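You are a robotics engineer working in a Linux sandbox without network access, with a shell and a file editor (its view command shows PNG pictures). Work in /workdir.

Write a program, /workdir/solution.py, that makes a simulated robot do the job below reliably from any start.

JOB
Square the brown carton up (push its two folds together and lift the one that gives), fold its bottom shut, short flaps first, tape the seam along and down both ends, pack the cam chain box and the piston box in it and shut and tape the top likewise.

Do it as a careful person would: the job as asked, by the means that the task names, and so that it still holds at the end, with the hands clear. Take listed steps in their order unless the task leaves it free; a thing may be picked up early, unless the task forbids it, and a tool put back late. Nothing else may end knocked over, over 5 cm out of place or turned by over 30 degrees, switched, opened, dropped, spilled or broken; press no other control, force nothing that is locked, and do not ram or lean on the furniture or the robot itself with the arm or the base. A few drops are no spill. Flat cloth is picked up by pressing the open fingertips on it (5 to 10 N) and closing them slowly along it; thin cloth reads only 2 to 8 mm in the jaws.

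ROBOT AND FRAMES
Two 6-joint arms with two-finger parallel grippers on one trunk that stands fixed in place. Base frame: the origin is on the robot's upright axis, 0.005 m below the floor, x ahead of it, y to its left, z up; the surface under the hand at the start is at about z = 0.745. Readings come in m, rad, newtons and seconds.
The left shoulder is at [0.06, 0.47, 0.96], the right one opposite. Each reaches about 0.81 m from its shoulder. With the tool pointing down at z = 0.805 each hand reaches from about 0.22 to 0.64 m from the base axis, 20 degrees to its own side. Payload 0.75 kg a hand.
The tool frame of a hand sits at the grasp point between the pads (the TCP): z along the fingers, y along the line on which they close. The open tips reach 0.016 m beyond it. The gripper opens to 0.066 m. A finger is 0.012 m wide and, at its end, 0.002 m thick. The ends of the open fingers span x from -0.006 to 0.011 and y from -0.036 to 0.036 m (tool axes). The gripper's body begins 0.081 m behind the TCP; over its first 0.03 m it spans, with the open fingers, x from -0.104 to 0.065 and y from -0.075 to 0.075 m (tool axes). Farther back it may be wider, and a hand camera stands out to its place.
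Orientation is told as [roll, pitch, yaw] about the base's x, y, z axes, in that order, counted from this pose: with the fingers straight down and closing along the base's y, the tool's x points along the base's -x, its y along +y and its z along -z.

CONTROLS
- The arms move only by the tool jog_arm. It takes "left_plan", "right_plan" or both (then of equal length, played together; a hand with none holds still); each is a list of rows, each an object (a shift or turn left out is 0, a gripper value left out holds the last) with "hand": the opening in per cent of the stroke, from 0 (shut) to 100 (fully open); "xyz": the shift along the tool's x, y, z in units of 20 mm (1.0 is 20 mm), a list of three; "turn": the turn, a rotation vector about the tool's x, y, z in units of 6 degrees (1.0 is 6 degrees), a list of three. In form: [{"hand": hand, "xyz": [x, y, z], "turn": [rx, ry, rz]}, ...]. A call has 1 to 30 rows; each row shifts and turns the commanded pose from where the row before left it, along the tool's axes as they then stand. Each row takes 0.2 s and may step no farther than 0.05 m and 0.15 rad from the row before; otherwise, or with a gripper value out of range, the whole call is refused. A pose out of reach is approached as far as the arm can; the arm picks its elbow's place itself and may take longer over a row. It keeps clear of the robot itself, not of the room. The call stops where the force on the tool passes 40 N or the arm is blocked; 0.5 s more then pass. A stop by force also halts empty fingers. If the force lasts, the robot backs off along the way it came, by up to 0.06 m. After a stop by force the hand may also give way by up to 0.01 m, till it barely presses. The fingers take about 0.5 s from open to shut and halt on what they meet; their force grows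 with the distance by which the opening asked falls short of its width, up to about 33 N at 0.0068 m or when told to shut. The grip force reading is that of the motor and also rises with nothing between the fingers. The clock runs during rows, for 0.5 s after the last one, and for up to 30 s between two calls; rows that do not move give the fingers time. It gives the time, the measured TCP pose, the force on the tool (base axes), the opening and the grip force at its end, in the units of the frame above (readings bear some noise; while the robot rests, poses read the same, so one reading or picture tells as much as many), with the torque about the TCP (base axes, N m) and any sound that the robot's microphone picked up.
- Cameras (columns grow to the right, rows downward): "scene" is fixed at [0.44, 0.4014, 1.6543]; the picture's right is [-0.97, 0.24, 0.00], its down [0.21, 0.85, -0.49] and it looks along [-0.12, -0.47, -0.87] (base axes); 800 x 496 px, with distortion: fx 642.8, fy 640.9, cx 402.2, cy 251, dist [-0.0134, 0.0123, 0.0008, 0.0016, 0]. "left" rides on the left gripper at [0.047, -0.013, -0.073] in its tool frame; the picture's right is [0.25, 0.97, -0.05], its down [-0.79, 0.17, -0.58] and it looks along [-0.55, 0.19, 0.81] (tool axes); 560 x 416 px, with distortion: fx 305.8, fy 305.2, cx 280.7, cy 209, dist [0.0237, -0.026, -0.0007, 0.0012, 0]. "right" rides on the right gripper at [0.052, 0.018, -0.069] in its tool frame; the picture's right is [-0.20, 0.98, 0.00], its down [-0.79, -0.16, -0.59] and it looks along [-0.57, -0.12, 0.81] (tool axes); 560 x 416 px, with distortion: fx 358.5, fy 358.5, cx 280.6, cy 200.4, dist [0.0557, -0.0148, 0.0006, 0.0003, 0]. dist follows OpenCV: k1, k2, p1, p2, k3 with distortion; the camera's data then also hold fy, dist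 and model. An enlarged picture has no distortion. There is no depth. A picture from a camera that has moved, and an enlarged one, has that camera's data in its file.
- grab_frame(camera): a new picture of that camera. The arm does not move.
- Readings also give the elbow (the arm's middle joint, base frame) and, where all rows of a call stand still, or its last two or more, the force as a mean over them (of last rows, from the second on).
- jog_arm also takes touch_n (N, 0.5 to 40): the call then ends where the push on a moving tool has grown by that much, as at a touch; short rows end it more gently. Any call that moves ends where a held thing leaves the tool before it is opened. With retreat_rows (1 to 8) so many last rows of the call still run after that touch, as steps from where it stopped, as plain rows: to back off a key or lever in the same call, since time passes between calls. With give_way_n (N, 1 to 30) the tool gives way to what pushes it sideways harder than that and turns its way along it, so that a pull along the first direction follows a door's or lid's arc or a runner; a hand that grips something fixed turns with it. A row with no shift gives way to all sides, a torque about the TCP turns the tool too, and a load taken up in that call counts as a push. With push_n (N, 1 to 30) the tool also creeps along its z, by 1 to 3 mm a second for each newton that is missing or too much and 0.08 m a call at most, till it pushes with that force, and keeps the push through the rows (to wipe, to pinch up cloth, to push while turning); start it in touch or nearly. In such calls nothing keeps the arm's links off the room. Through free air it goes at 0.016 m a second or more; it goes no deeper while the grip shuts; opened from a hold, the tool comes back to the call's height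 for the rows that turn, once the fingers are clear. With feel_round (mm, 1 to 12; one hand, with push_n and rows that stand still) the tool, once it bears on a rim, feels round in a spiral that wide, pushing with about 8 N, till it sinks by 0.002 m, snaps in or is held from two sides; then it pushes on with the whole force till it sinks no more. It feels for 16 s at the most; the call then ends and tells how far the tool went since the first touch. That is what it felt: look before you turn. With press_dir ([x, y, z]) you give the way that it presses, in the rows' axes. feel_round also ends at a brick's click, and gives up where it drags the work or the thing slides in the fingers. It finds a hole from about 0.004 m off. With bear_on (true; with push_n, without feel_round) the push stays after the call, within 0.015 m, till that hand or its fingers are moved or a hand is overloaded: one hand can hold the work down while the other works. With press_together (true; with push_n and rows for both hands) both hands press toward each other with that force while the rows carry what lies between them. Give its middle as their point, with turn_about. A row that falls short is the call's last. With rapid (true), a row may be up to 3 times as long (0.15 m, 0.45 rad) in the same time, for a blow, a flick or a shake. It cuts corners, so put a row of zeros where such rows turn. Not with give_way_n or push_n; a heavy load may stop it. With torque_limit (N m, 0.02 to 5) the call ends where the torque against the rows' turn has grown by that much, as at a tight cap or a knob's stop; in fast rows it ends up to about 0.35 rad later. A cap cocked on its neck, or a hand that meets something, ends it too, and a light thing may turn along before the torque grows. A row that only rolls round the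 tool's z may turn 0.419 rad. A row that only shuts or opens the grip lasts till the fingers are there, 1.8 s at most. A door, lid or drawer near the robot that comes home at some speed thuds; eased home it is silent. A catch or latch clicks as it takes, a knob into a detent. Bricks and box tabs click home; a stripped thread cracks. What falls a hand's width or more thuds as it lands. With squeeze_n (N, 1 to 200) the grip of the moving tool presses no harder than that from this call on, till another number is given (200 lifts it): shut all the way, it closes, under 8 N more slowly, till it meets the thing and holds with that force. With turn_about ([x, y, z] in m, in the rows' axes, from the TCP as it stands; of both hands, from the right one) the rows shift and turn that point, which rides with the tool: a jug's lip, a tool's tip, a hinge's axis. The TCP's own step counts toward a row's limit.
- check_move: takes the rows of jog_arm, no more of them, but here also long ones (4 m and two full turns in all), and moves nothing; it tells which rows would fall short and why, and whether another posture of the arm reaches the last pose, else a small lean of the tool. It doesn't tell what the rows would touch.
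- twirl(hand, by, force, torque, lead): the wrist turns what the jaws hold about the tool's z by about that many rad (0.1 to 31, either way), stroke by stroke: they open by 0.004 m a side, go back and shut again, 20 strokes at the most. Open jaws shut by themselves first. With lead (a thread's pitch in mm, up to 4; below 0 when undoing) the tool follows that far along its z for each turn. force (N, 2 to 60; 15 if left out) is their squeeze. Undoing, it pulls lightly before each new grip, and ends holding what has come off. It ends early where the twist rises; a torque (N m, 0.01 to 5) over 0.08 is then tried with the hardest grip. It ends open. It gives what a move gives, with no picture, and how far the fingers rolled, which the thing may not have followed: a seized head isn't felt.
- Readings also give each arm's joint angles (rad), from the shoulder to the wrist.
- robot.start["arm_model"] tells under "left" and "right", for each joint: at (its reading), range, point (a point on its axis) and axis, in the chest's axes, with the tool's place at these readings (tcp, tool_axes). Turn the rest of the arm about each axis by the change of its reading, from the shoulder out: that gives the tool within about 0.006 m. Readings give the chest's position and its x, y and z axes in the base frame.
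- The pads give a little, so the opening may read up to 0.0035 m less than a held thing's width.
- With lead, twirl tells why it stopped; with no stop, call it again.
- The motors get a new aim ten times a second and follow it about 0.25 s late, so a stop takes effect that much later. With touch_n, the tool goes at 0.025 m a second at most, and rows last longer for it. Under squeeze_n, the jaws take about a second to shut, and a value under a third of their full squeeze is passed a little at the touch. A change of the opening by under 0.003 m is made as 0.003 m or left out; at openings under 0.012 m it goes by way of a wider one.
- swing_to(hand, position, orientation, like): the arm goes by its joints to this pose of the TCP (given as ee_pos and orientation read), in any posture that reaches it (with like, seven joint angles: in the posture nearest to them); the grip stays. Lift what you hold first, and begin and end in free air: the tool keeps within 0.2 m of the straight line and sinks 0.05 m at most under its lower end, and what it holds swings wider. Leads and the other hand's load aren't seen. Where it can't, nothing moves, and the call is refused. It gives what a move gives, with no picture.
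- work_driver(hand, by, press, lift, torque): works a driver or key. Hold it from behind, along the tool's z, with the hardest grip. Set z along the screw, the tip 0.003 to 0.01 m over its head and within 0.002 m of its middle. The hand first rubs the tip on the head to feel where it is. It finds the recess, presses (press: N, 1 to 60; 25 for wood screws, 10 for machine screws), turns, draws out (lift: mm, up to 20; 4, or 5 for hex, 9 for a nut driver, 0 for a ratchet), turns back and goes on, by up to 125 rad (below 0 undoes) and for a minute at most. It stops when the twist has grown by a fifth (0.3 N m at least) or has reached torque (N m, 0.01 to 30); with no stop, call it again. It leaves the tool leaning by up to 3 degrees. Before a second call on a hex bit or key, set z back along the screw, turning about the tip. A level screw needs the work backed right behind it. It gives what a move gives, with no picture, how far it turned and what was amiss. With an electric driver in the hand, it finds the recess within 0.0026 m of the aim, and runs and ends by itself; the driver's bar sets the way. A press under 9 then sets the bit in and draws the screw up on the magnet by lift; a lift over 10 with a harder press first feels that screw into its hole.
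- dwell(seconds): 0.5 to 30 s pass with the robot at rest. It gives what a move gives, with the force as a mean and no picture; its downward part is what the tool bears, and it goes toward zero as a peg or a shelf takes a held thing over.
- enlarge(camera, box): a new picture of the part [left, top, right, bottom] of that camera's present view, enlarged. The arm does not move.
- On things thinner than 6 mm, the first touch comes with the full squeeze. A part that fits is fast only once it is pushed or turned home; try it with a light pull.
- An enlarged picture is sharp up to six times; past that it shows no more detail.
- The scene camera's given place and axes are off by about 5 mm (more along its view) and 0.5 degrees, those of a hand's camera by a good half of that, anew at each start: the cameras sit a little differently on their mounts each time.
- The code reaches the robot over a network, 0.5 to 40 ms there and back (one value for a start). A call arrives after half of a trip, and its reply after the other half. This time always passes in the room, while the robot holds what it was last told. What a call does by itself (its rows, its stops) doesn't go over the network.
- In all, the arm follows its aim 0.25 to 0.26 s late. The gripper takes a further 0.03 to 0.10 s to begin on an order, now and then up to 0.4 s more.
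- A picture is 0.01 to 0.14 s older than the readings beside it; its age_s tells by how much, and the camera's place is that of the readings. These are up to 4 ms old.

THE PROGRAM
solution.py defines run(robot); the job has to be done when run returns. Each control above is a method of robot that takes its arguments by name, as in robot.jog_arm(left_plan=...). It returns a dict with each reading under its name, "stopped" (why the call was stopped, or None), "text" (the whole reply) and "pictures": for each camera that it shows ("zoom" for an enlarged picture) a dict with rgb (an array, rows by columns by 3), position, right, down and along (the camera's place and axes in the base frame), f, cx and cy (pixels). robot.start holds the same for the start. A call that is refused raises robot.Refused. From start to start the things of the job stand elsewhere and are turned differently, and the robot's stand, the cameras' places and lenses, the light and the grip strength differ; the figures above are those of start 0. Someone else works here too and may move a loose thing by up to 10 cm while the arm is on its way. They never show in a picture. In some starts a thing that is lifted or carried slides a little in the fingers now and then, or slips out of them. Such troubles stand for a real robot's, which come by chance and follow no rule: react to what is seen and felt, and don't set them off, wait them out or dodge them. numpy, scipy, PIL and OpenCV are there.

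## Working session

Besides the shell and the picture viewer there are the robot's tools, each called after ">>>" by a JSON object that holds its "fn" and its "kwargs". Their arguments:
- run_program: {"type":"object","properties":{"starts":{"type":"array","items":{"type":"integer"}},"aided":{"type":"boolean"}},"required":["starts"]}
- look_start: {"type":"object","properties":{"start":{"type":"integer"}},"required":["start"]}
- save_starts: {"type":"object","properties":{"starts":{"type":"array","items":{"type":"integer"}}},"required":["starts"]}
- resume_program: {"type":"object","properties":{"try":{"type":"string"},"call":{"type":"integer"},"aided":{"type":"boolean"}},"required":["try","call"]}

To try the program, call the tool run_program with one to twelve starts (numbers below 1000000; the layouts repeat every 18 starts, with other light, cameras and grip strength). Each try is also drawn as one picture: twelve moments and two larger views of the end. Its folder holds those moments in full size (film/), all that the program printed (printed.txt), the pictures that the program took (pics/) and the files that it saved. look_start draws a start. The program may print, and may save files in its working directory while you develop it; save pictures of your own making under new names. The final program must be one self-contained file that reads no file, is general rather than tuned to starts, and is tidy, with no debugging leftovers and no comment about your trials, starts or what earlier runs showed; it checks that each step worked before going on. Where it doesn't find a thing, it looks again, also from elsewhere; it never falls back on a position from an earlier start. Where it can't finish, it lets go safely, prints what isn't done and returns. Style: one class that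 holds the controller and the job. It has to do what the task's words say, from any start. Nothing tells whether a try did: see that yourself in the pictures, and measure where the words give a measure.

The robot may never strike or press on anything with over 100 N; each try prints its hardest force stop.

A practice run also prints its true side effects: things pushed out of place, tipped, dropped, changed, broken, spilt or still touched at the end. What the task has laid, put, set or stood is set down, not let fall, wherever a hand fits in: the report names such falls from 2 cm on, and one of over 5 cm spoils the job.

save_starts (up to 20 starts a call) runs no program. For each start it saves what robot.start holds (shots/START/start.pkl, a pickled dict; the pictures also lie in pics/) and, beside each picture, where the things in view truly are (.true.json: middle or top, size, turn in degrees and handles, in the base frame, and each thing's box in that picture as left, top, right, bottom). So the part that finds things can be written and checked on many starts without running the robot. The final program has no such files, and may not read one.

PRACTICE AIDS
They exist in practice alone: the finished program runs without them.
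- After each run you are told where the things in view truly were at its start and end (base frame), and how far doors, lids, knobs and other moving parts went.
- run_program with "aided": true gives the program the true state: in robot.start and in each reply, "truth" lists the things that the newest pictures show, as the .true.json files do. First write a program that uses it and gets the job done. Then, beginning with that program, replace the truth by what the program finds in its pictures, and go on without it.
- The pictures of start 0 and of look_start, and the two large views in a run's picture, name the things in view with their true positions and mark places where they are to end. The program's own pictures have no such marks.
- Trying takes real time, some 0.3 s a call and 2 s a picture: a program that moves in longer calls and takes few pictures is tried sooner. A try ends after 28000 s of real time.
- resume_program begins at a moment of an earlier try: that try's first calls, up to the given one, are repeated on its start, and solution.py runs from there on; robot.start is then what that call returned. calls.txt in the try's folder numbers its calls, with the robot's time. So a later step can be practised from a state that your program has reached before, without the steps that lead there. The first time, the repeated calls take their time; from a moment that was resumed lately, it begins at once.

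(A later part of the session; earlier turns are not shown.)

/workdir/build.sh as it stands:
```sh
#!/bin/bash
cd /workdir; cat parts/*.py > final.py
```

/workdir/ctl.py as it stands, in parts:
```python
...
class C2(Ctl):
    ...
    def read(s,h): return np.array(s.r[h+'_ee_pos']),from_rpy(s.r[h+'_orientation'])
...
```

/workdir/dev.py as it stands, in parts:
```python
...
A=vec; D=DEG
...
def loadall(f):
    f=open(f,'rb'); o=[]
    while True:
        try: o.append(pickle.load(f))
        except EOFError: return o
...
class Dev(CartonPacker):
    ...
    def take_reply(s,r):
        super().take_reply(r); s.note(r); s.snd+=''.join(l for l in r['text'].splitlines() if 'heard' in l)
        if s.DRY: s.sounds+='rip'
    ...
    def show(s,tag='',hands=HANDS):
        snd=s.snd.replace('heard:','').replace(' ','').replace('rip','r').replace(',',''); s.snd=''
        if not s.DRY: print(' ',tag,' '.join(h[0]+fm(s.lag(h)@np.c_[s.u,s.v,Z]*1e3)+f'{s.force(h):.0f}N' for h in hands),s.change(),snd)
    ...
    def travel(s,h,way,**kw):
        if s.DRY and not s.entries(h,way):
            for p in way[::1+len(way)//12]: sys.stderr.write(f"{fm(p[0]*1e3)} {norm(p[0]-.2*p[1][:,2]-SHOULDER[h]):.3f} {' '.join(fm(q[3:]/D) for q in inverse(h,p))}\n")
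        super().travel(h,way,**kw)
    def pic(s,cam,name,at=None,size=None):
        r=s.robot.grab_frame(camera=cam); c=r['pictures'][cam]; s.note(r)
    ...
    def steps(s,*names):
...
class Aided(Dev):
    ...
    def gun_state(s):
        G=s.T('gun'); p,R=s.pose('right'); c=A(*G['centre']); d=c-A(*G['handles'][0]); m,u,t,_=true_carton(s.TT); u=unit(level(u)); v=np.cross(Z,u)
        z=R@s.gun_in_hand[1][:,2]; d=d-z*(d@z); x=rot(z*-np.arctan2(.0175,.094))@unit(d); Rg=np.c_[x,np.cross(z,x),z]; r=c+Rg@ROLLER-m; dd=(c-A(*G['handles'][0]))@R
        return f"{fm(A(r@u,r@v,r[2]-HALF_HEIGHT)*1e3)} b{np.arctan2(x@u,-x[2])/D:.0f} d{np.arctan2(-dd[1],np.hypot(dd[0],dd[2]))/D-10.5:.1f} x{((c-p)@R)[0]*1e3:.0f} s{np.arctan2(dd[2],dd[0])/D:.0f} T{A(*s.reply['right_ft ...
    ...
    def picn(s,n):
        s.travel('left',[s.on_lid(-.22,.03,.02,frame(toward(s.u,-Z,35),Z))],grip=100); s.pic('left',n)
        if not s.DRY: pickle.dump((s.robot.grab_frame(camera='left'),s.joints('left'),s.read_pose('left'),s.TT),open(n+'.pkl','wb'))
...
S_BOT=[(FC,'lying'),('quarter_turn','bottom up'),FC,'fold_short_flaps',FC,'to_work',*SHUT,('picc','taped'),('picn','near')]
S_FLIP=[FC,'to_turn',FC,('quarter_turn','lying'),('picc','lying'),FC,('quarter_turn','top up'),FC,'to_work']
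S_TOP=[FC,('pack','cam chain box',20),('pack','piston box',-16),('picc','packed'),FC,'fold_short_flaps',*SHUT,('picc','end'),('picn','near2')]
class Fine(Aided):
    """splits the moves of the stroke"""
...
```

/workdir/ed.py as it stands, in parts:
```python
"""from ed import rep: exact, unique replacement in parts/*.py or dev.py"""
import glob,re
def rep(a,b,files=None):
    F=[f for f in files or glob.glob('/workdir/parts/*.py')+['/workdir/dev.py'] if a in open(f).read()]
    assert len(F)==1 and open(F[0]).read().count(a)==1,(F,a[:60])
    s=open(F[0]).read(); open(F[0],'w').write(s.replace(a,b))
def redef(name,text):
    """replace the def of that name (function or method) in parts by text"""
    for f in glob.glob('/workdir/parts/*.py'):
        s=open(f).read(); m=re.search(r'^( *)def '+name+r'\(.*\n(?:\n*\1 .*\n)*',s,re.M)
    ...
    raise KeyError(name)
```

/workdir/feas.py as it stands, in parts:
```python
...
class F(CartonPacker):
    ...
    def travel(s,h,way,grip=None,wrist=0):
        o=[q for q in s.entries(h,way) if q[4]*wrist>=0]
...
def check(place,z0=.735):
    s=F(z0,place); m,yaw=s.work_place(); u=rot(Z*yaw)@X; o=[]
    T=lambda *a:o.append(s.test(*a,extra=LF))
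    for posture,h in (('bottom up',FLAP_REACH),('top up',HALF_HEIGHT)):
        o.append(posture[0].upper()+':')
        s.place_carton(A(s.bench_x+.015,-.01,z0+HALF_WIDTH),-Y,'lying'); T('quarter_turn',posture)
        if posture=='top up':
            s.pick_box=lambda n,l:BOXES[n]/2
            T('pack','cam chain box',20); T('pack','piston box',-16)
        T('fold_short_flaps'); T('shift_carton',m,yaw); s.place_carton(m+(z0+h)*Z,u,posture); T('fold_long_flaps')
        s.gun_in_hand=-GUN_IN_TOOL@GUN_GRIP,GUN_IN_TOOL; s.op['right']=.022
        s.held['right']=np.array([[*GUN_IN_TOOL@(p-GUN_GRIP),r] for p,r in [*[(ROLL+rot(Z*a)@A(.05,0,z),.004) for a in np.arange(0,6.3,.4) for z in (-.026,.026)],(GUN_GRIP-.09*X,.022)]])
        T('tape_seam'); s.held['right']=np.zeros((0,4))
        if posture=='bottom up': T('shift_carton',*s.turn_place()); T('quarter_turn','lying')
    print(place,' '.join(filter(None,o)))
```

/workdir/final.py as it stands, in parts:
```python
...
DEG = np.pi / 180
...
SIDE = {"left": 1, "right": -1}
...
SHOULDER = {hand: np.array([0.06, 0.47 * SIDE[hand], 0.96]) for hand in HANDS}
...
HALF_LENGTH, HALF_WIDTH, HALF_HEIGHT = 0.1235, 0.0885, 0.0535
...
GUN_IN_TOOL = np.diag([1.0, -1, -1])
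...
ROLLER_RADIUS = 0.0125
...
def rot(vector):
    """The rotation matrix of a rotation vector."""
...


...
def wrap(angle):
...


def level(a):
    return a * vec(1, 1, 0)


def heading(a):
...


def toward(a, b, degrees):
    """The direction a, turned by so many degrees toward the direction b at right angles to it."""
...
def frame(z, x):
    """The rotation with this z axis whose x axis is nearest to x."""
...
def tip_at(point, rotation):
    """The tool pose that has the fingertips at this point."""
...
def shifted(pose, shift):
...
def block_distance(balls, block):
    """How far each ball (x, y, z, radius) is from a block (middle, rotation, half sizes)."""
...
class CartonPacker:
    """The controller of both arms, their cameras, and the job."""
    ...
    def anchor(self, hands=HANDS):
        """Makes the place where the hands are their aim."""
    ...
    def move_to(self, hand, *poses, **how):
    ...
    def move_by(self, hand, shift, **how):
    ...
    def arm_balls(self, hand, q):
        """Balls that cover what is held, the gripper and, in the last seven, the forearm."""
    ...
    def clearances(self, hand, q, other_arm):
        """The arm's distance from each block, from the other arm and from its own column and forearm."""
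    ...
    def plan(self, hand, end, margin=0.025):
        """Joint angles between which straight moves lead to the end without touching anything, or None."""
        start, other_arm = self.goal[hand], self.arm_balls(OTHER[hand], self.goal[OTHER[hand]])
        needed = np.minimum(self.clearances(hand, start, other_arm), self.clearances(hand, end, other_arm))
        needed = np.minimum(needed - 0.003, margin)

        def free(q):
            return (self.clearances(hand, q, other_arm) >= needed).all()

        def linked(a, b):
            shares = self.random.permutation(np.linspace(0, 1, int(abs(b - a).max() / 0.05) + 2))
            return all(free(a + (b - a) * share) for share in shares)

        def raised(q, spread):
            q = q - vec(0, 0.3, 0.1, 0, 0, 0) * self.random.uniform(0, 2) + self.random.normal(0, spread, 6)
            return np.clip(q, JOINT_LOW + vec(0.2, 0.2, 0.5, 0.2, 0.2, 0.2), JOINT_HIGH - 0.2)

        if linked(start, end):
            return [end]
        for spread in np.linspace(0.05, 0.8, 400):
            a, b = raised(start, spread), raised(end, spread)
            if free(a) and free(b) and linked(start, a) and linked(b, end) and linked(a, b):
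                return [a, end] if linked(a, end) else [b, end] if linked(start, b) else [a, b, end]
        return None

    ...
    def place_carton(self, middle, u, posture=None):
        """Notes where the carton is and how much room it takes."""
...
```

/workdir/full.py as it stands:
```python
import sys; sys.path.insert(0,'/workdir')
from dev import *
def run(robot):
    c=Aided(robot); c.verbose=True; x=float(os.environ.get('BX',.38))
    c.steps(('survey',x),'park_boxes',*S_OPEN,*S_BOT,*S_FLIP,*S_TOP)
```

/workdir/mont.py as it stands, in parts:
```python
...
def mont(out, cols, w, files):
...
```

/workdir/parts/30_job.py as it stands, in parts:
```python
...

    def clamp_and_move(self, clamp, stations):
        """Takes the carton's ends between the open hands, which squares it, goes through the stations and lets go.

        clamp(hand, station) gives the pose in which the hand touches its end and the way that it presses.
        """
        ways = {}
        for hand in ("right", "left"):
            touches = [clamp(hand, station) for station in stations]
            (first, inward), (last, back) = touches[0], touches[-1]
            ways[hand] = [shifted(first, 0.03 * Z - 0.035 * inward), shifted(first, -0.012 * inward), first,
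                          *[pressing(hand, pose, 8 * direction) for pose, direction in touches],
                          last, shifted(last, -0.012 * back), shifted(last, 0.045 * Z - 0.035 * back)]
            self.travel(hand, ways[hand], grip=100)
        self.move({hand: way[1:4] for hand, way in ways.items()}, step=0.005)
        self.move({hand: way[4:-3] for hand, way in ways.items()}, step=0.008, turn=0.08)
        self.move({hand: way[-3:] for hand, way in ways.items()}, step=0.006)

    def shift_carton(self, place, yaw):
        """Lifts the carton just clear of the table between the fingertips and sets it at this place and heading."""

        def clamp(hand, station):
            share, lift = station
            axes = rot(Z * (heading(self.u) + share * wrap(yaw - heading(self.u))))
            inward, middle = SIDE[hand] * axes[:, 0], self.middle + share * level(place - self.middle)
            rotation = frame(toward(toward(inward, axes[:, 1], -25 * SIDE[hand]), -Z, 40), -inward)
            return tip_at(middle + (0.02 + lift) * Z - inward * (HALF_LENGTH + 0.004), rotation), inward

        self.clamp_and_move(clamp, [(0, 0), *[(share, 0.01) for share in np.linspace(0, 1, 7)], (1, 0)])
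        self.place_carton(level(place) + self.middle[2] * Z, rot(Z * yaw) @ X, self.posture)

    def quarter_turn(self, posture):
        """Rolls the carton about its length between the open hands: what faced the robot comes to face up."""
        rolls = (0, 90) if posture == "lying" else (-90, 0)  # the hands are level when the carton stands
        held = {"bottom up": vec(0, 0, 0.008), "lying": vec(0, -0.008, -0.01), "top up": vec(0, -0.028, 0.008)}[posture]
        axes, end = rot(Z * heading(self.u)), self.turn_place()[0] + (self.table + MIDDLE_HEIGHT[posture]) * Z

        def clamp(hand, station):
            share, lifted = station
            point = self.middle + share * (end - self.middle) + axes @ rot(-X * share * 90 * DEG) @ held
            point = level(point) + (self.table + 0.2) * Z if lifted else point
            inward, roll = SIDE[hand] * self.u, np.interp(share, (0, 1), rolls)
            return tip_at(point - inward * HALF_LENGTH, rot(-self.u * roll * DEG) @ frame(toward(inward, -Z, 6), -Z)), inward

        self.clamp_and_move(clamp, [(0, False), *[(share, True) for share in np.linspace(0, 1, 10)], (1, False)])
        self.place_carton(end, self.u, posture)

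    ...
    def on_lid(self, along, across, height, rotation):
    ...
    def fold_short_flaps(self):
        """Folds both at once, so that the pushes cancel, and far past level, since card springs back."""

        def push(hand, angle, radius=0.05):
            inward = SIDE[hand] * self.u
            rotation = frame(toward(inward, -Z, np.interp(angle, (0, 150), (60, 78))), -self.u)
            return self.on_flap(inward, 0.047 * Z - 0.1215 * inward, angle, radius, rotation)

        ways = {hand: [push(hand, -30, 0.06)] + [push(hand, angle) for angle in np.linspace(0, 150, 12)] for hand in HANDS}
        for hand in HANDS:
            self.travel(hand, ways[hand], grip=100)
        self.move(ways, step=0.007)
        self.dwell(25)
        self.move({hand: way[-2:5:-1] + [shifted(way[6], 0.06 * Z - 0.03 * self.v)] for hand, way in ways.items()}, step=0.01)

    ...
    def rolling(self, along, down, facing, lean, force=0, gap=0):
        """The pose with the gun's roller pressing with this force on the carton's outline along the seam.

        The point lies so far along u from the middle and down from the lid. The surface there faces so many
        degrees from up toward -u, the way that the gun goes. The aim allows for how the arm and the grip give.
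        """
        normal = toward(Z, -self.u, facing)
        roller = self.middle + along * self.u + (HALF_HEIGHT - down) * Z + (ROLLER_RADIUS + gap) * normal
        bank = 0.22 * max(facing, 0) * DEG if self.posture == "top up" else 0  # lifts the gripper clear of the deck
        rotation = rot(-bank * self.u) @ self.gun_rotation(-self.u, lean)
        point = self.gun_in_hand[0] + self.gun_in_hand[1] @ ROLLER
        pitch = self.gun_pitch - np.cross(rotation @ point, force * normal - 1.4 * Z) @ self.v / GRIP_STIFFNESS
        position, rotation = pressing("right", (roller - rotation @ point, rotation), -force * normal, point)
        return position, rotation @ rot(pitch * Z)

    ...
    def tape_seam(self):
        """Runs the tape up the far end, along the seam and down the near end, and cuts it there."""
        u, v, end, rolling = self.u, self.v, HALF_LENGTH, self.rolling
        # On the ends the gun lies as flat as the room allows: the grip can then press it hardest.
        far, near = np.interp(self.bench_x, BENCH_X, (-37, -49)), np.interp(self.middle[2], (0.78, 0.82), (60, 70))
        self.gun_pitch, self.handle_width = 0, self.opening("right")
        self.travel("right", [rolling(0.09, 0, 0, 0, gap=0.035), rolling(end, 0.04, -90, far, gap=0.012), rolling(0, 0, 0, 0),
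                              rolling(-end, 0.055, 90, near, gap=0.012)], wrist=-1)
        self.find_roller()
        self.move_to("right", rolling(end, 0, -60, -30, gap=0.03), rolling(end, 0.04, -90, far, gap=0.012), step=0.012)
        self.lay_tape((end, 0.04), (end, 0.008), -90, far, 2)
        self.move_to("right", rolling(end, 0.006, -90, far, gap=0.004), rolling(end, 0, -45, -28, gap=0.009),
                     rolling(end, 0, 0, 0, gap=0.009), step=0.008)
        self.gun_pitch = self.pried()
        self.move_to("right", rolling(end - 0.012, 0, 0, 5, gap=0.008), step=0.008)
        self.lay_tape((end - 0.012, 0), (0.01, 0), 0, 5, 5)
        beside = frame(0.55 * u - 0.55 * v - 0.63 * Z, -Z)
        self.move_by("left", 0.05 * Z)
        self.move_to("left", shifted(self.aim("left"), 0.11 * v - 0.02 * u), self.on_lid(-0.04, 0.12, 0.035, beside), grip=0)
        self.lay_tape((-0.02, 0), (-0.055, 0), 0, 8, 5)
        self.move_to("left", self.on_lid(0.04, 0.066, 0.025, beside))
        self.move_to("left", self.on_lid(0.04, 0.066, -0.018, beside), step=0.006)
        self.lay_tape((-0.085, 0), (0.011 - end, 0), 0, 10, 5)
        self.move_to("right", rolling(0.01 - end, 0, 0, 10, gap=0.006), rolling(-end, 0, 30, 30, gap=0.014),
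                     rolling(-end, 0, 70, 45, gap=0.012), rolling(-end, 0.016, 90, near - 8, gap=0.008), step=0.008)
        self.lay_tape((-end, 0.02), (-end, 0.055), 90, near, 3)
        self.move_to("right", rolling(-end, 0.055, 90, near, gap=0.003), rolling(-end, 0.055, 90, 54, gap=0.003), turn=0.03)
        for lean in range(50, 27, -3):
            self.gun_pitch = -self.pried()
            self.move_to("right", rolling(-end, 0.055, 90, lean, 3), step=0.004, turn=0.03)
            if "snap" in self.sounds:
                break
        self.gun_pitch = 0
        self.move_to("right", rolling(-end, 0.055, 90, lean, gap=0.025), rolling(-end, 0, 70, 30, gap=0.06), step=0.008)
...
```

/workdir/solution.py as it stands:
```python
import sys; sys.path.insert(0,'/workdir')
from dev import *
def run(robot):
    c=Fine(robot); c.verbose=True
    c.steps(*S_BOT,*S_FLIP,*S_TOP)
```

View /workdir/view/a.png

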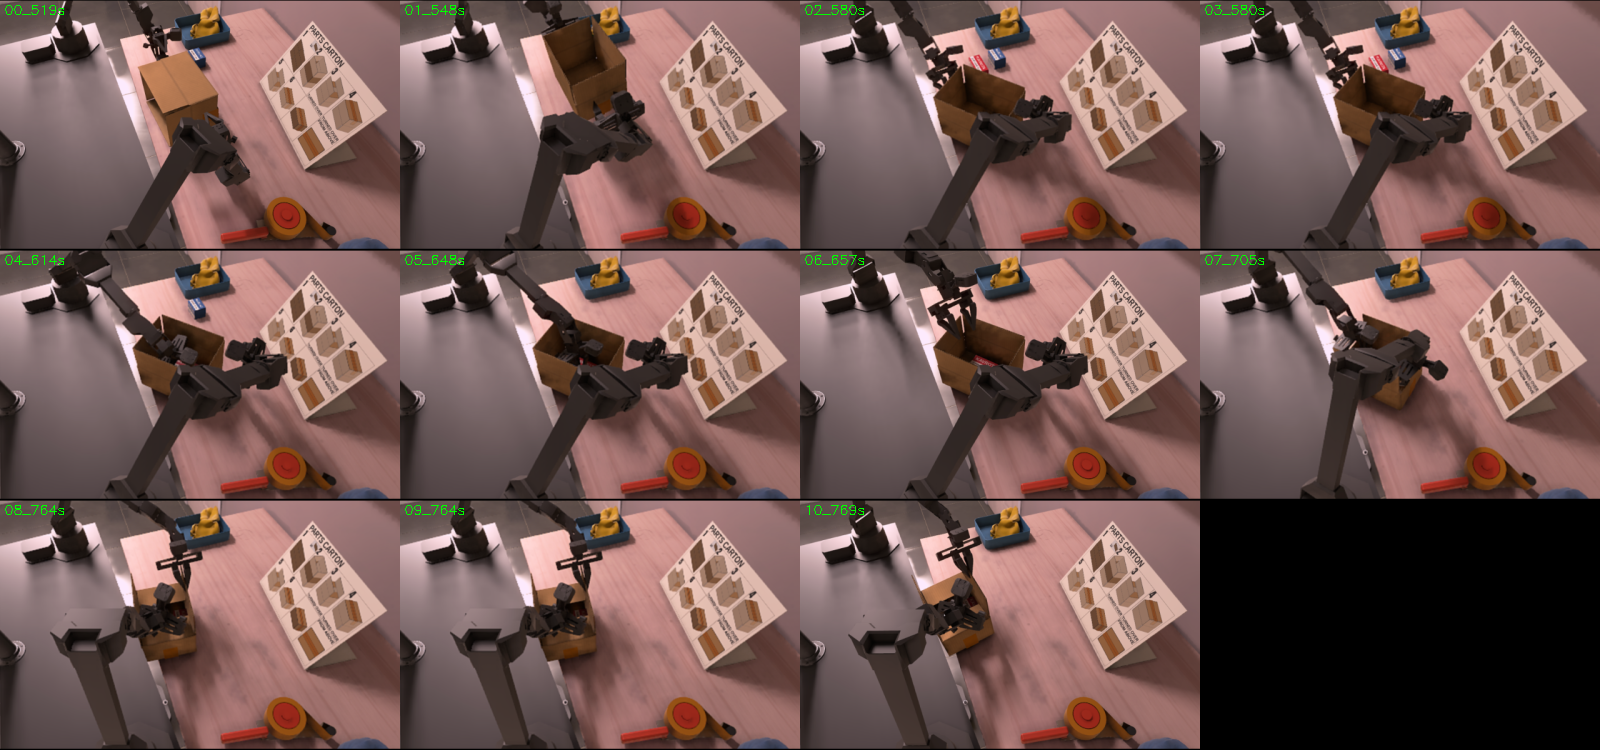

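```bash
cd /workdir && python3 - <<'E'
from ed import *
redef('shift_carton','''
    def shift_carton(self, place, yaw):
        """Slides the carton to this place and heading, with two opposite corners caught between the open fingers."""

        def clamp(hand, station):
            share, lift = station
            axes = rot(Z * (heading(self.u) + share * wrap(yaw - heading(self.u))))
            inward, aside = SIDE[hand] * axes[:, 0], SIDE[hand] * axes[:, 1]
            corner = self.middle + share * level(place - self.middle) - HALF_LENGTH * inward + HALF_WIDTH * aside
            rotation = frame(toward(toward(inward, aside, -25), -Z, 36), -Z)
            return tip_at(corner + 0.011 * inward - 0.028 * aside + (0.03 + lift) * Z, rotation), toward(inward, aside, -25)

        self.clamp_and_move(clamp, [(0, 0), *[(share, 0.006) for share in np.linspace(0, 1, 7)], (1, 0)], force=4)
        self.place_carton(level(place) + self.middle[2] * Z, rot(Z * yaw) @ X)
''')
rep("def clamp_and_move(self, clamp, stations):","def clamp_and_move(self, clamp, stations, force):")
rep("8 * direction","force * direction")
rep("(1, False)])","(1, False)], force=8)")
rep("shifted(first, -0.012 * inward), first,","shifted(first, -0.02 * inward), first,")
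rep("shifted(way[6], 0.06 * Z - 0.03 * self.v)] for hand, way in ways.items()}, step=0.01)",
    "shifted(way[6], 0.07 * Z), shifted(way[6], 0.1 * Z + 0.06 * level(SHOULDER[hand] - self.middle))]\n                   for hand, way in ways.items()}, step=0.01)")
rep('''        needed = np.minimum(self.clearances(hand, start, other_arm), self.clearances(hand, end, other_arm))
        needed = np.minimum(needed - 0.003, margin)

        def free(q):
            return (self.clearances(hand, q, other_arm) >= needed).all()
''','''        ends = [(q, self.clearances(hand, q, other_arm)) for q in (start, end)]

        def free(q):  # near an end that is itself close to something, less than the margin will do
            needed = np.min([gaps - 0.004 + 0.03 * abs(q - near).max() for near, gaps in ends], axis=0)
            return (self.clearances(hand, q, other_arm) >= np.minimum(needed, margin)).all()
''')
rep("""        super().travel(h,way,**kw)
""","""        def chk(t):
            if s.DRY and 'carton' in s.blocks: k=h[0]+'.carton'+t; s.low[k]=min(s.low.get(k,9),block_distance(s.arm_balls(h,s.goal[h]),s.blocks['carton']).min())
        chk('0'); super().travel(h,way,**kw); chk('1')
""")
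E
./build.sh; python3 - <<'E'
from feas import *
for p in ((.34,-.05,-52),(.37,-.039,-49.5),(.395,-.03,-47.5)): check(p)
E
cp solution.py /tmp/sol.py; cp full.py solution.py; python3 dry.py 14; cp /tmp/sol.py solution.py
```

```text
(0.34, -0.05, -52) B: T: quarter_t d-2 tape_seam d7 L0:10
(0.37, -0.039, -49.5) B: tape_seam L0:6 L10:6 T: tape_seam d7 L0:-23 L10:-10
(0.395, -0.03, -47.5) B: tape_seam L0:-16 L10:-6 T: tape_seam d7 L0:-33 L2:-5 L10:-9
 park_boxes  l.table:-24 l.cam:4 l.piston:3; drag_flat  l.table:5 l.arm:7 r.table:11 r.arm:11; open_folds  l.table:2 r.table:9 r.gun:-21; take_gun  r.table:1 r.gun:-30; tape_seam  r.Fm:12; put_gun_back  r.table:-19 r.gun:-26; quarter_turn  l.cam:2; quarter_turn  l.cam:2; pack  l.table:-8 l.piston:11 l.cam:4 l.carton1:4; pack  l.table:-5 l.piston:3 l.carton1:6; fold_short_flaps  r.Fm:12; take_gun  r.table:1 r.gun:-30; tape_seam  r.deck:10 r.arm:-6 r.Fm:6 l.arm:6; put_gun_back  r.Ft:10 r.table:-19 r.gun:-26;dry ok
```

```bash
cd /workdir; python3 dry.py 054 207
```

```text
 pack  l.table:-8 l.piston:11 l.cam:4 l.carton1:4; pack  l.table:-5 l.piston:3 l.carton1:6; fold_short_flaps  r.Ft:7 r.Fm:12; take_gun  r.table:1 r.gun:-30; tape_seam  r.deck:10 r.arm:-6 r.Fm:6 l.arm:6; put_gun_back  r.Ft:7 r.table:-19 r.gun:-26;dry ok
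```

>>> {"fn": "resume_program", "kwargs": {"try": "054_start14", "call": 207, "aided": true}}

```text
start 14: the program ran to its end; ended at 869 s after 99 calls; force stops 0; side effects: parts carton front top is still touched; carton gun is still touched; picture: runs/056_start14/film.png
truly, at the start (base frame, m): brown carton middle [0.39, -0.14, 0.749], turned -87.0 degrees; cam chain box middle [0.37, 0.198, 0.761], turned -102.0 degrees; brown carton inside top [0.346, -0.142, 0.836], turned -87.0 degrees; piston box middle [0.479, 0.224, 0.773], turned -32.0 degrees; brown carton left wall middle [0.389, -0.105, 0.756], turned to 2.0 degrees (shut 90.0, open 0.0); brown carton left bottom flap middle [0.299, -0.109, 0.756], turned to 0.0 degrees (shut 90.0, open 0.0); brown carton front bottom flap middle [0.297, -0.145, 0.749], turned to 0.0 degrees (shut 90.0, open 0.0); brown carton left top flap middle [0.479, -0.101, 0.756], turned to 0.0 degrees (shut 90.0, open 0.0); brown carton front top flap middle [0.484, -0.136, 0.749], turned to 0.0 degrees (shut 90.0, open 0.0); brown carton back wall middle [0.398, -0.31, 0.759], turned to 178.0 degrees (shut 90.0, open 0.0); brown carton back bottom flap middle [0.305, -0.314, 0.759], turned to 0.0 degrees (shut 90.0, open 0.0); brown carton back top flap middle [0.492, -0.306, 0.759], turned to 0.0 degrees (shut 90.0, open 0.0); brown carton right wall middle [0.4, -0.345, 0.752], turned to 2.0 degrees (shut 90.0, open 0.0); brown carton right bottom flap middle [0.31, -0.349, 0.752], turned to -0.0 degrees (shut 90.0, open 0.0); brown carton right top flap middle [0.49, -0.341, 0.752], turned to -0.0 degrees (shut 90.0, open 0.0); red tape gun middle [0.438, -0.503, 0.776], turned -14.0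 degrees
truly, at the end (base frame, m): brown carton middle [0.445, 0.025, 0.8], turned -50.0 degrees; cam chain box middle [0.403, -0.004, 0.768], turned -50.0 degrees; brown carton front top flap middle [0.411, -0.002, 0.85], turned to 90.3 degrees (shut 90.0, open 0.0); red tape gun middle [0.25, 0.184, 0.877], turned -56.0 degrees; brown carton right top flap middle [0.429, -0.094, 0.846], turned to 90.5 degrees (shut 90.0, open 0.0); brown carton back top flap middle [0.348, -0.062, 0.85], turned to 90.3 degrees (shut 90.0, open 0.0); brown carton front bottom flap middle [0.411, -0.002, 0.749], turned to 90.0 degrees (shut 90.0, open 0.0); brown carton right wall middle [0.457, -0.126, 0.8], turned to 87.9 degrees (shut 90.0, open 0.0); brown carton left top flap middle [0.331, 0.029, 0.845], turned to 92.0 degrees (shut 90.0, open 0.0); brown carton right bottom flap middle [0.429, -0.094, 0.753], turned to 89.7 degrees (shut 90.0, open 0.0); brown carton back wall middle [0.315, -0.09, 0.8], turned to 92.1 degrees (shut 90.0, open 0.0); brown carton left bottom flap middle [0.331, 0.029, 0.753], turned to 89.7 degrees (shut 90.0, open 0.0); brown carton left wall middle [0.302, 0.062, 0.8], turned to 87.9 degrees (shut 90.0, open 0.0); carton leaflet middle [0.775, -0.204, 0.88], turned -101.0 degrees
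truly, parts that move: brown carton left wall turns from 90 (shut) to 0 (open) degrees: 2 at the start, 2 to 87.9 on the way, 87.9 at the end; brown carton left bottom flap turns from 90 (shut) to 0 (open) degrees: 0 at the start, 0 to 89.9 on the way, 89.7 at the end; brown carton front bottom flap turns from 90 (shut) to 0 (open) degrees: 0 at the start, 0 to 90.1 on the way, 90 at the end; brown carton left top flap turns from 90 (shut) to 0 (open) degrees: 0 at the start, 0 to 150.7 on the way, 92 at the end; brown carton front top flap turns from 90 (shut) to 0 (open) degrees: 0 at the start, -1.2 to 90.3 on the way, 90.3 at the end; brown carton back wall turns from 90 (shut) to 0 (open) degrees: 178 at the start, 92.1 to 178 on the way, 92.1 at the end; brown carton back bottom flap turns from 90 (shut) to 0 (open) degrees: 0 at the start, 0 to 90.2 on the way, 90.1 at the end; brown carton back top flap turns from 90 (shut) to 0 (open) degrees: 0 at the start, 0 to 90.3 on the way, 90.3 at the end
```

```bash
cd /workdir && python3 last.py
```

```text
== 056_start14
from 054_start14
  581 r(3 -1 -7)14N l(-12 8 1)16N (396 4 800)-90 
  582 r(8 7 -3)17N l(-6 4 -2)12N (380 -35 800)-49 
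  583 r(-1 0 -0)9N l(-1 1 -0)15N  
to_work #216 w88 b[90 90? 90 90] t[-0 0 -1 1] (380 -35 800)-49 t(0 0 1) 
  493 l(-1 3 -1)23N  
  495 l(-0 2 3)21N  
pack #227 w88 b[90 90? 90 90] t[-0 0 -1 1] (380 -35 800)-49 t(0 0 1) 
  493 l(-1 3 -2)22N  
  495 l(-2 0 2)21N (382 -33 800)-49 
pack #238 w88 b[90 90? 90 90] t[-0 0 -1 1] (382 -33 800)-49 t(0 0 1) 
  634 l(3 2 3)9N r(-7 1 0)13N t[149 148 -1 1] (378 -32 800)-51 
  636 l(-2 -0 2)17N r(-1 -2 0)23N t[92 90 -1 1] 
fold_short_flaps #249 w88 b[90 90 90 90?] t[92 90 -1 1] (378 -32 800)-51 t(0 0 1) 
  648 l(2 8 6)11N r(-0 4 7)14N t[92 90 88 90] (380 -32 800)-50 
  651 l(-1 3 2)9N t[92 90 53 90] 
  652 l(0 2 1)16N  
  653 l(-1 1 -2)7N  
  654 l(6 -1 21)18N t[92 90 90 90] 
  655 r(-1 1 -2)16N  
fold_long_flaps #263 w88 b[90 90 90 90?] t[92 90 90 90] (380 -32 800)-50 t(0 0 1) 
  677 r(-1 0 -2)8N  
  681 r(0 0 2)9N  
take_gun #271 w88 b[90 90 90 90?] t[92 90 90 90] (380 -32 800)-50 t(0 0 1) 
   grasp (56 -16 -6) 1.3 -17.3 
   34 (149 1 -40) b-46 d-0.0 x56 s1 T-0.18 o21.8   r(0 0 2)13N  
   35 (137 0 -44) b-47 d0.9 x56 s2 T-0.53 o21.8   r(5 -2 1)7N  
   36 (136 0 -45) b-47 d0.9 x56 s2 T-0.66 o21.8   r(6 -1 3)12N  r
   37 (136 1 -49) b-47 d2.4 x56 s1 T-0.79 o22.1   r(7 -0 4)11N  
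   38 (137 -3 -24) b-46 d3.9 x55 s2 T-0.77 o22.4   r(6 -3 -2)24N  r
   39 (120 4 19) b-1 d0.4 x57 s6 T0.01 o21.8   r(-1 -0 -1)16N  
   40 (110 1 15) b5 d0.6 x57 s6 T0.06 o21.8   r(-2 -2 -3)16N  
   41 (106 4 12) b5 d-0.3 x57 s5 T0.13 o21.8   r(-5 -1 19)10N  r
   42 (110 4 11) b6 d0.5 x57 s5 T0.18 o21.8   r(-4 -1 22)13N  
   43 (79 7 11) b6 d0.0 x57 s5 T-0.02 o21.8   r(0 2 22)13N t[92 91 90 90] r
   44 (45 7 11) b6 d-0.1 x57 s5 T-0.09 o21.8   r(0 2 22)13N  rr
   45 (11 8 11) b6 d-0.0 x57 s5 T-0.05 o21.8   r(0 2 22)15N  rr
  759 l(-1 -0 1)9N  
  760 l(-1 4 -1)18N  
   46 (-18 6 11) b9 d0.4 x57 s4 T-0.12 o21.8   r(0 1 18)14N  r
   47 (-21 6 12) b8 d-0.4 x56 s4 T0.01 o21.8   r(-1 1 22)14N  
   48 (-52 4 10) b9 d-0.0 x57 s3 T-0.13 o21.8   r(-0 1 22)14N  r
  762 l(-3 1 -1)21N  
  763 l(5 -1 21)17N  
   49 (-84 2 11) b11 d0.1 x56 s1 T-0.16 o21.8   r(-1 1 18)15N  rr
   50 (-84 2 10) b11 d-0.1 x56 s1 T-0.16 o21.8   r(-3 1 21)15N  
   51 (-111 3 11) b11 d-0.2 x56 s2 T-0.24 o21.8   r(-0 0 22)16N  r
   52 (-153 0 -8) b51 d-0.7 x54 s2 T0.25 o21.8   r(-4 -2 -0)31N  
   53 (-151 1 -18) b58 d-0.0 x53 s2 T0.31 o21.8   r(-4 -2 -0)31N  
   54 (-135 5 -15) b70 d-0.2 x53 s2 T0.61 o21.8   r(-7 -2 6)7N  
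   55 (-137 4 -19) b70 d-1.3 x53 s2 T0.78 o21.8   r(-9 -4 5)24N t[92 90 90 90] 
   56 (-135 5 -21) b71 d-1.7 x53 s3 T0.74 o22.1   r(-11 -5 4)29N  r
   57 (-136 4 -25) b70 d-4.3 x54 s3 T0.83 o22.6   r(-11 -5 6)18N  
   58 (-136 2 -68) b70 d-8.5 x54 s4 T0.92 o23.4   r(-12 -7 -2)27N  rsnapr
FAIL tape_seam the tape tore [767, 738]
   l(5 -1 21)16N r(-12 -7 -2)27N  
```

```bash
cd /workdir && tail -12 runs/056_start14/calls.txt | tr '\n' ';'; python3 - <<'E'
from mont import mont
import glob
mont('view/a.png',3,533,sorted(glob.glob('runs/056_start14/v*')))
E
```

```text
294 851.5 s jog_arm;295 853.4 s jog_arm;296 860.0 s jog_arm;297 861.3 s jog_arm;298 863.6 s jog_arm;299 864.5 s jog_arm;300 865.2 s jog_arm;301 866.1 s jog_arm;302 868.7 s jog_arm;303 868.7 s grab_frame;304 868.7 s grab_frame;305 868.8 s grab_frame;
```

View /workdir/view/a.png

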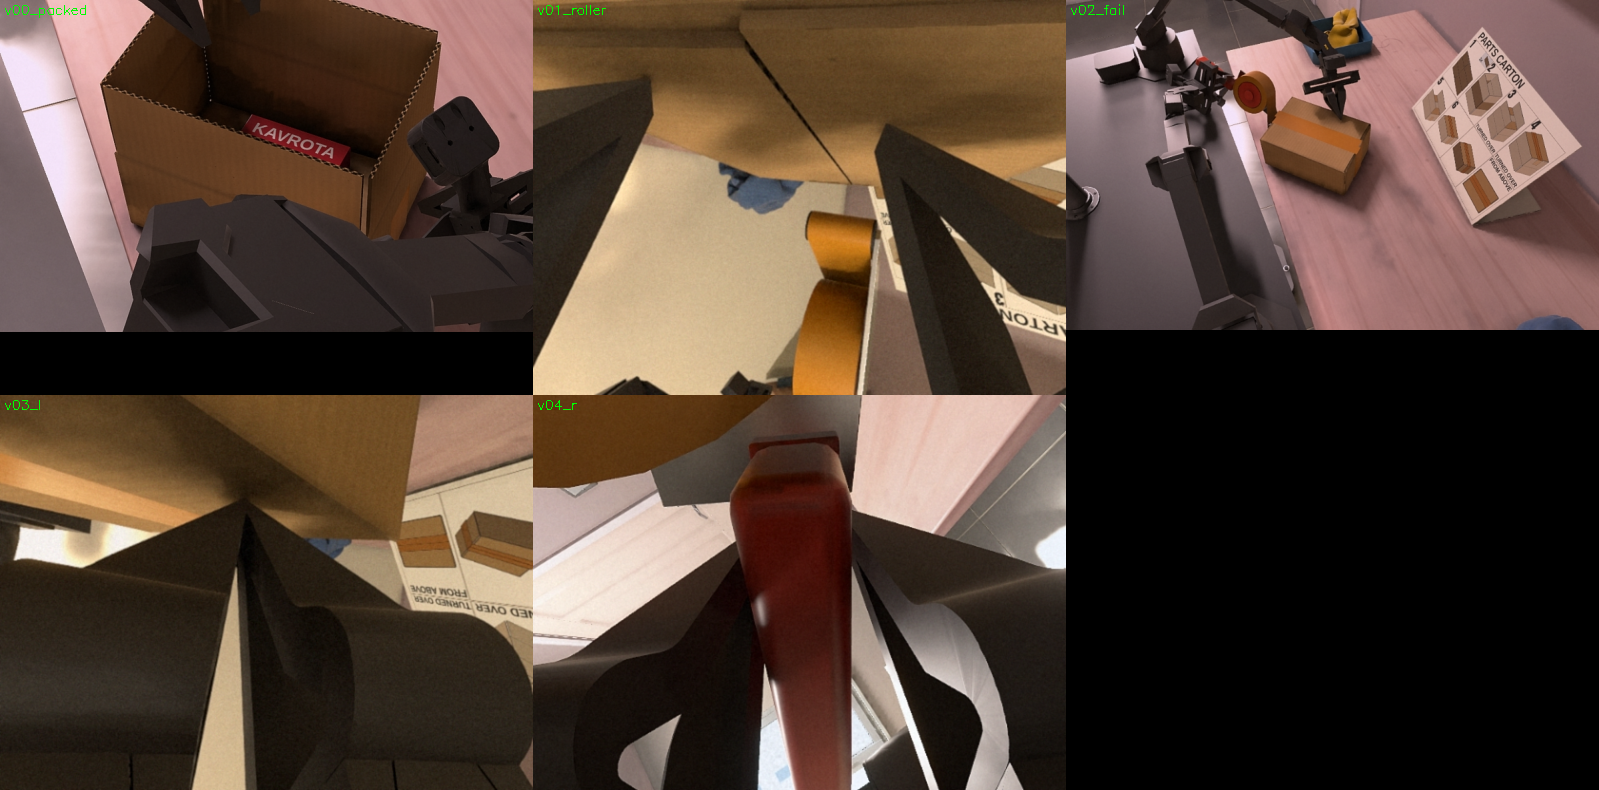

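```bash
cd /workdir; cat > solution.py <<'E'
import sys; sys.path.insert(0,'/workdir')
from dev import *
class T(Fine):
    def __init__(s,robot):
        sys.stdout=open('log.txt','w',buffering=1); CartonPacker.__init__(s,robot); s.__dict__.update(loadall('/workdir/runs/056_start14/marks.pkl')[-1]); s.n=0; s.DRY='dry' in os.getcwd()
        if s.DRY: robot.c=s; s.tape_seam(); s.move_to('right',s.rolling(-HALF_LENGTH,.055,90,60,gap=.01))
        else: s.take_reply(dict(robot.start,text='')); s.anchor()
        s.gun_in_hand=A(.056,-.016,-.006),rot(-Y*1.3*D)@GUN_IN_TOOL; s.gun_pitch=0; s.handle_width=.0218
    def back(s):
        e=HALF_LENGTH; s.move_to('right',s.rolling(-e,.06,90,60,gap=.003),s.rolling(-e,.06,90,54,gap=.003),turn=.03); s.show('back')
        for lean in (46,40,35,31): s.move_to('right',s.rolling(-e,.06,90,lean,3),step=.004,turn=.03)
        s.show('cut'); s.move_to('right',s.rolling(-e,.055,90,31,gap=.025),s.rolling(-e,0,70,30,gap=.06),step=.008); s.move_by('left',.05*Z); s.move_by('left',.1*Z+.1*s.v-.12*s.u)
        s.move_to('right',s.rolling(-.1,0,0,5,gap=.06),s.rolling(.1,0,0,5,gap=.04))
    def skid(s):
        s.travel('left',[s.on_lid(-.15,.2,.15,frame(toward(-Z,s.u,30),-s.u))])
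        for yaw,dv,side in ((20,-.055,0),(12,.055,0)):
            def P(a,**k):
                p,R=s.rolling(a,0,0,5,**k); c=s.middle+a*s.u; Q=rot(Z*yaw*D); return c+dv*s.v+Q@(p-c),Q@R
            s.move_to('right',P(.09,gap=.03),P(.09,force=6),step=.006); o=s.snd; s.snd=''
            for a in np.arange(.075,-.04,-.015): s.move_to('right',P(a,force=6),step=.004); o+='|'+s.snd; s.snd=''
            print(yaw,o.replace('heard:','').replace(' ','').replace('rip','r'),s.DRY or s.gun_state())
            s.move_to('right',P(a,gap=.12),step=.01); s.show('up',('right',))
def run(robot):
    c=T(robot); c.done=()
    c.steps('back',('picn','near'),'skid','put_gun_back',('picc','lid'))
E
sed -i 's/s.on_lid(-.22,.03,.02,frame(toward(s.u,-Z,35),Z))/s.on_lid(-.19,.0,.02,frame(toward(s.u,-Z,25),Z))/' dev.py; python3 dry.py 056 271
```

```text
 back  r.deck:10 r.arm:-14 r.Fm:-6 l.arm:-13; skid  l.deck:-26 r.q5:10; put_gun_back  r.table:-19 r.gun:-26;dry ok
```

```bash
cd /workdir && sed -i 's/s.on_lid(-.19,.0,.02,frame(toward(s.u,-Z,25),Z))/s.on_lid(-.165,.0,-.02,frame(toward(s.u,-Z,60),-Z))/' dev.py; sed -i "s/s.move_by('left',.1\*Z+.1\*s.v-.12\*s.u)/s.move_by('left',.12*s.v-.04*s.u)/" solution.py; python3 dry.py 056 271
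```

```text
 back  r.deck:10 r.arm:-14 r.Fm:-6 l.arm:-13; skid  r.q5:10; put_gun_back  r.table:-19 r.gun:-26;dry ok
```

>>> {"fn": "resume_program", "kwargs": {"try": "056_start14", "call": 302, "aided": true}}

```text
start 14: the program ran to its end; ended at 873 s after 8 calls; force stops 1, the hardest at 40 N; side effects: parts carton front top is still touched; carton gun is still touched; picture: runs/057_start14/film.png
truly, at the start (base frame, m): brown carton middle [0.39, -0.14, 0.749], turned -87.0 degrees; cam chain box middle [0.37, 0.198, 0.761], turned -102.0 degrees; brown carton inside top [0.346, -0.142, 0.836], turned -87.0 degrees; piston box middle [0.479, 0.224, 0.773], turned -32.0 degrees; brown carton left wall middle [0.389, -0.105, 0.756], turned to 2.0 degrees (shut 90.0, open 0.0); brown carton left bottom flap middle [0.299, -0.109, 0.756], turned to 0.0 degrees (shut 90.0, open 0.0); brown carton front bottom flap middle [0.297, -0.145, 0.749], turned to 0.0 degrees (shut 90.0, open 0.0); brown carton left top flap middle [0.479, -0.101, 0.756], turned to 0.0 degrees (shut 90.0, open 0.0); brown carton front top flap middle [0.484, -0.136, 0.749], turned to 0.0 degrees (shut 90.0, open 0.0); brown carton back wall middle [0.398, -0.31, 0.759], turned to 178.0 degrees (shut 90.0, open 0.0); brown carton back bottom flap middle [0.305, -0.314, 0.759], turned to 0.0 degrees (shut 90.0, open 0.0); brown carton back top flap middle [0.492, -0.306, 0.759], turned to 0.0 degrees (shut 90.0, open 0.0); brown carton right wall middle [0.4, -0.345, 0.752], turned to 2.0 degrees (shut 90.0, open 0.0); brown carton right bottom flap middle [0.31, -0.349, 0.752], turned to -0.0 degrees (shut 90.0, open 0.0); brown carton right top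 flap middle [0.49, -0.341, 0.752], turned to -0.0 degrees (shut 90.0, open 0.0); red tape gun middle [0.438, -0.503, 0.776], turned -14.0 degrees
truly, at the end (base frame, m): brown carton middle [0.446, 0.024, 0.8], turned -51.0 degrees; brown carton front top flap middle [0.412, -0.004, 0.85], turned to 90.3 degrees (shut 90.0, open 0.0); red tape gun middle [0.255, 0.185, 0.874], turned -54.0 degrees; brown carton right top flap middle [0.43, -0.095, 0.846], turned to 90.5 degrees (shut 90.0, open 0.0); brown carton back top flap middle [0.349, -0.064, 0.85], turned to 90.3 degrees (shut 90.0, open 0.0); brown carton right wall middle [0.458, -0.128, 0.8], turned to 87.8 degrees (shut 90.0, open 0.0); brown carton left top flap middle [0.332, 0.028, 0.845], turned to 92.0 degrees (shut 90.0, open 0.0); brown carton back wall middle [0.316, -0.091, 0.8], turned to 92.2 degrees (shut 90.0, open 0.0); brown carton left wall middle [0.303, 0.06, 0.8], turned to 87.8 degrees (shut 90.0, open 0.0); carton leaflet middle [0.775, -0.204, 0.88], turned -101.0 degrees
truly, parts that move: brown carton left wall turns from 90 (shut) to 0 (open) degrees: 2 at the start, 2 to 87.9 on the way, 87.8 at the end; brown carton left bottom flap turns from 90 (shut) to 0 (open) degrees: 0 at the start, 0 to 89.9 on the way, 89.7 at the end; brown carton front bottom flap turns from 90 (shut) to 0 (open) degrees: 0 at the start, 0 to 90.1 on the way, 90 at the end; brown carton left top flap turns from 90 (shut) to 0 (open) degrees: 0 at the start, 0 to 150.8 on the way, 92 at the end; brown carton front top flap turns from 90 (shut) to 0 (open) degrees: 0 at the start, -1.2 to 90.3 on the way, 90.3 at the end; brown carton back wall turns from 90 (shut) to 0 (open) degrees: 178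 at the start, 92.2 to 178 on the way, 92.2 at the end; brown carton back bottom flap turns from 90 (shut) to 0 (open) degrees: 0 at the start, 0 to 90.2 on the way, 90 at the end; brown carton back top flap turns from 90 (shut) to 0 (open) degrees: 0 at the start, 0 to 90.3 on the way, 90.3 at the end
```

```bash
cd /workdir && python3 last.py 057 2 600
```

```text
== 057_start14
FAIL back a move was stopped (stopped in row 3 (right hand): the force on the tool passed its limit at 40 N (the readings are from after the stop) (hand on the robot's body); the commanded pose is now the measured one) [10, 348, 66, 345, 139, 64, 312]
   l(-0 -0 0)8N r(0 0 0)7N (380 -34 800)-50 
```

View /workdir/view/a.png

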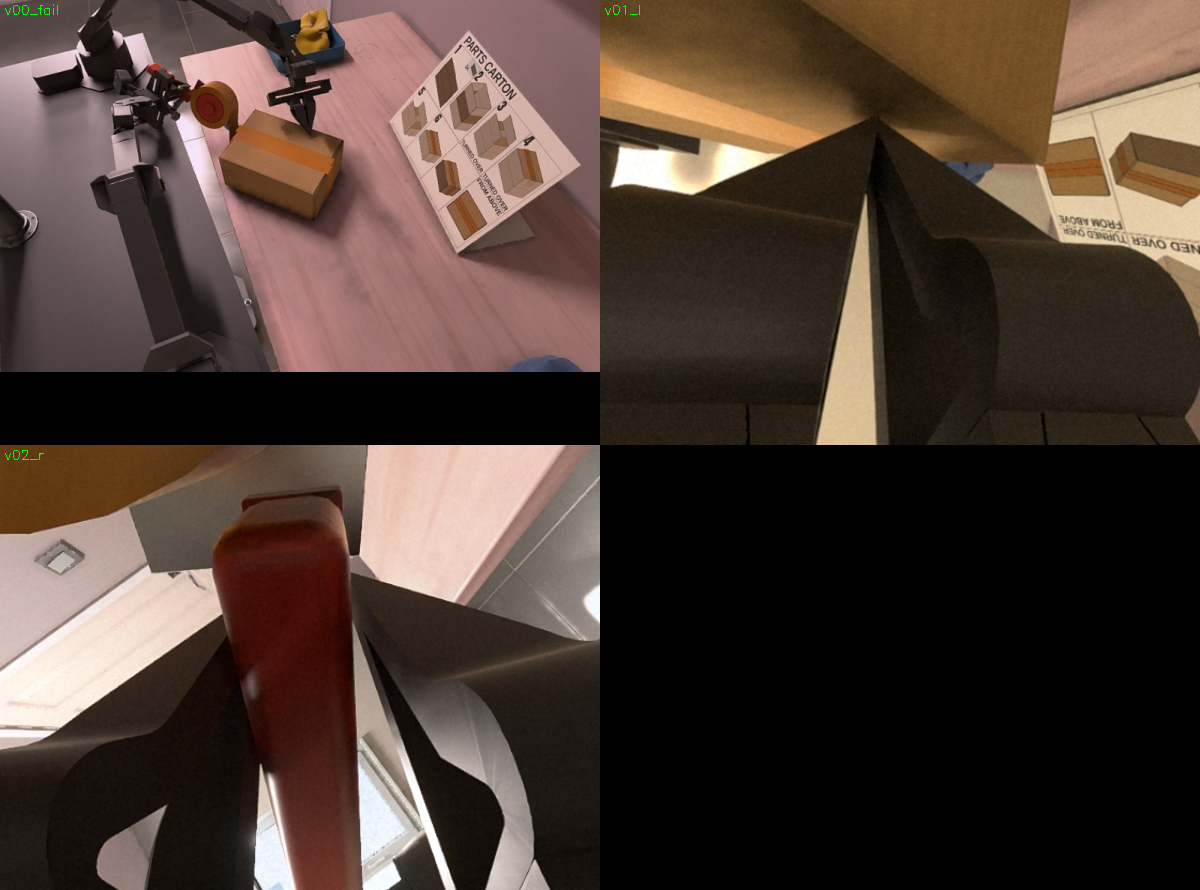

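```bash
cd /workdir; python3 - <<'E'
from ed import *
rep('''        roller = self.middle + along * self.u + (HALF_HEIGHT - down) * Z + (ROLLER_RADIUS + gap) * normal
        bank = 0.22 * max(facing, 0) * DEG if self.posture == "top up" else 0  # lifts the gripper clear of the deck
''','''        bank = 0.14 * max(facing, 0) * DEG if self.posture == "top up" else 0  # lifts the gripper clear of the deck
        roller = self.middle + along * self.u + (HALF_HEIGHT - down) * Z + (ROLLER_RADIUS + gap) * normal + bank * (0.01 - down) * self.v
''')
s=open('parts/30_job.py').read().replace("-end, 0.055","-end, 0.045").replace("(-end, 0.02), (-end","(-end, 0.015), (-end").replace("rolling(-end, 0.016, 90, near - 8","rolling(-end, 0.012, 90, near - 8"); open('parts/30_job.py','w').write(s)
rep("(0.78, 0.82), (60, 70)","(0.783, 0.85), (56, 72)")
open('solution.py','w').write("""import sys; sys.path.insert(0,'/workdir')
from dev import *
def run(robot):
    c=Fine(robot); c.verbose=True
    c.steps(*S_BOT,*S_FLIP,*S_TOP)
""")
E
python3 dry.py 056 271; python3 - <<'E'
from feas import *
for p in ((.34,-.05,-52),(.38,-.035,-48.7)): check(p,.73)
E
```

```text
 tape_seam  r.arm:10 r.Fm:7; put_gun_back  r.table:-19 r.gun:-26;dry ok
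(0.34, -0.05, -52) B: T: quarter_t d-2 tape_seam L0:8
(0.38, -0.035, -48.7) B: tape_seam L0:-6 L10:-5 T: tape_seam L0:-20 L2:13 L10:-20
```

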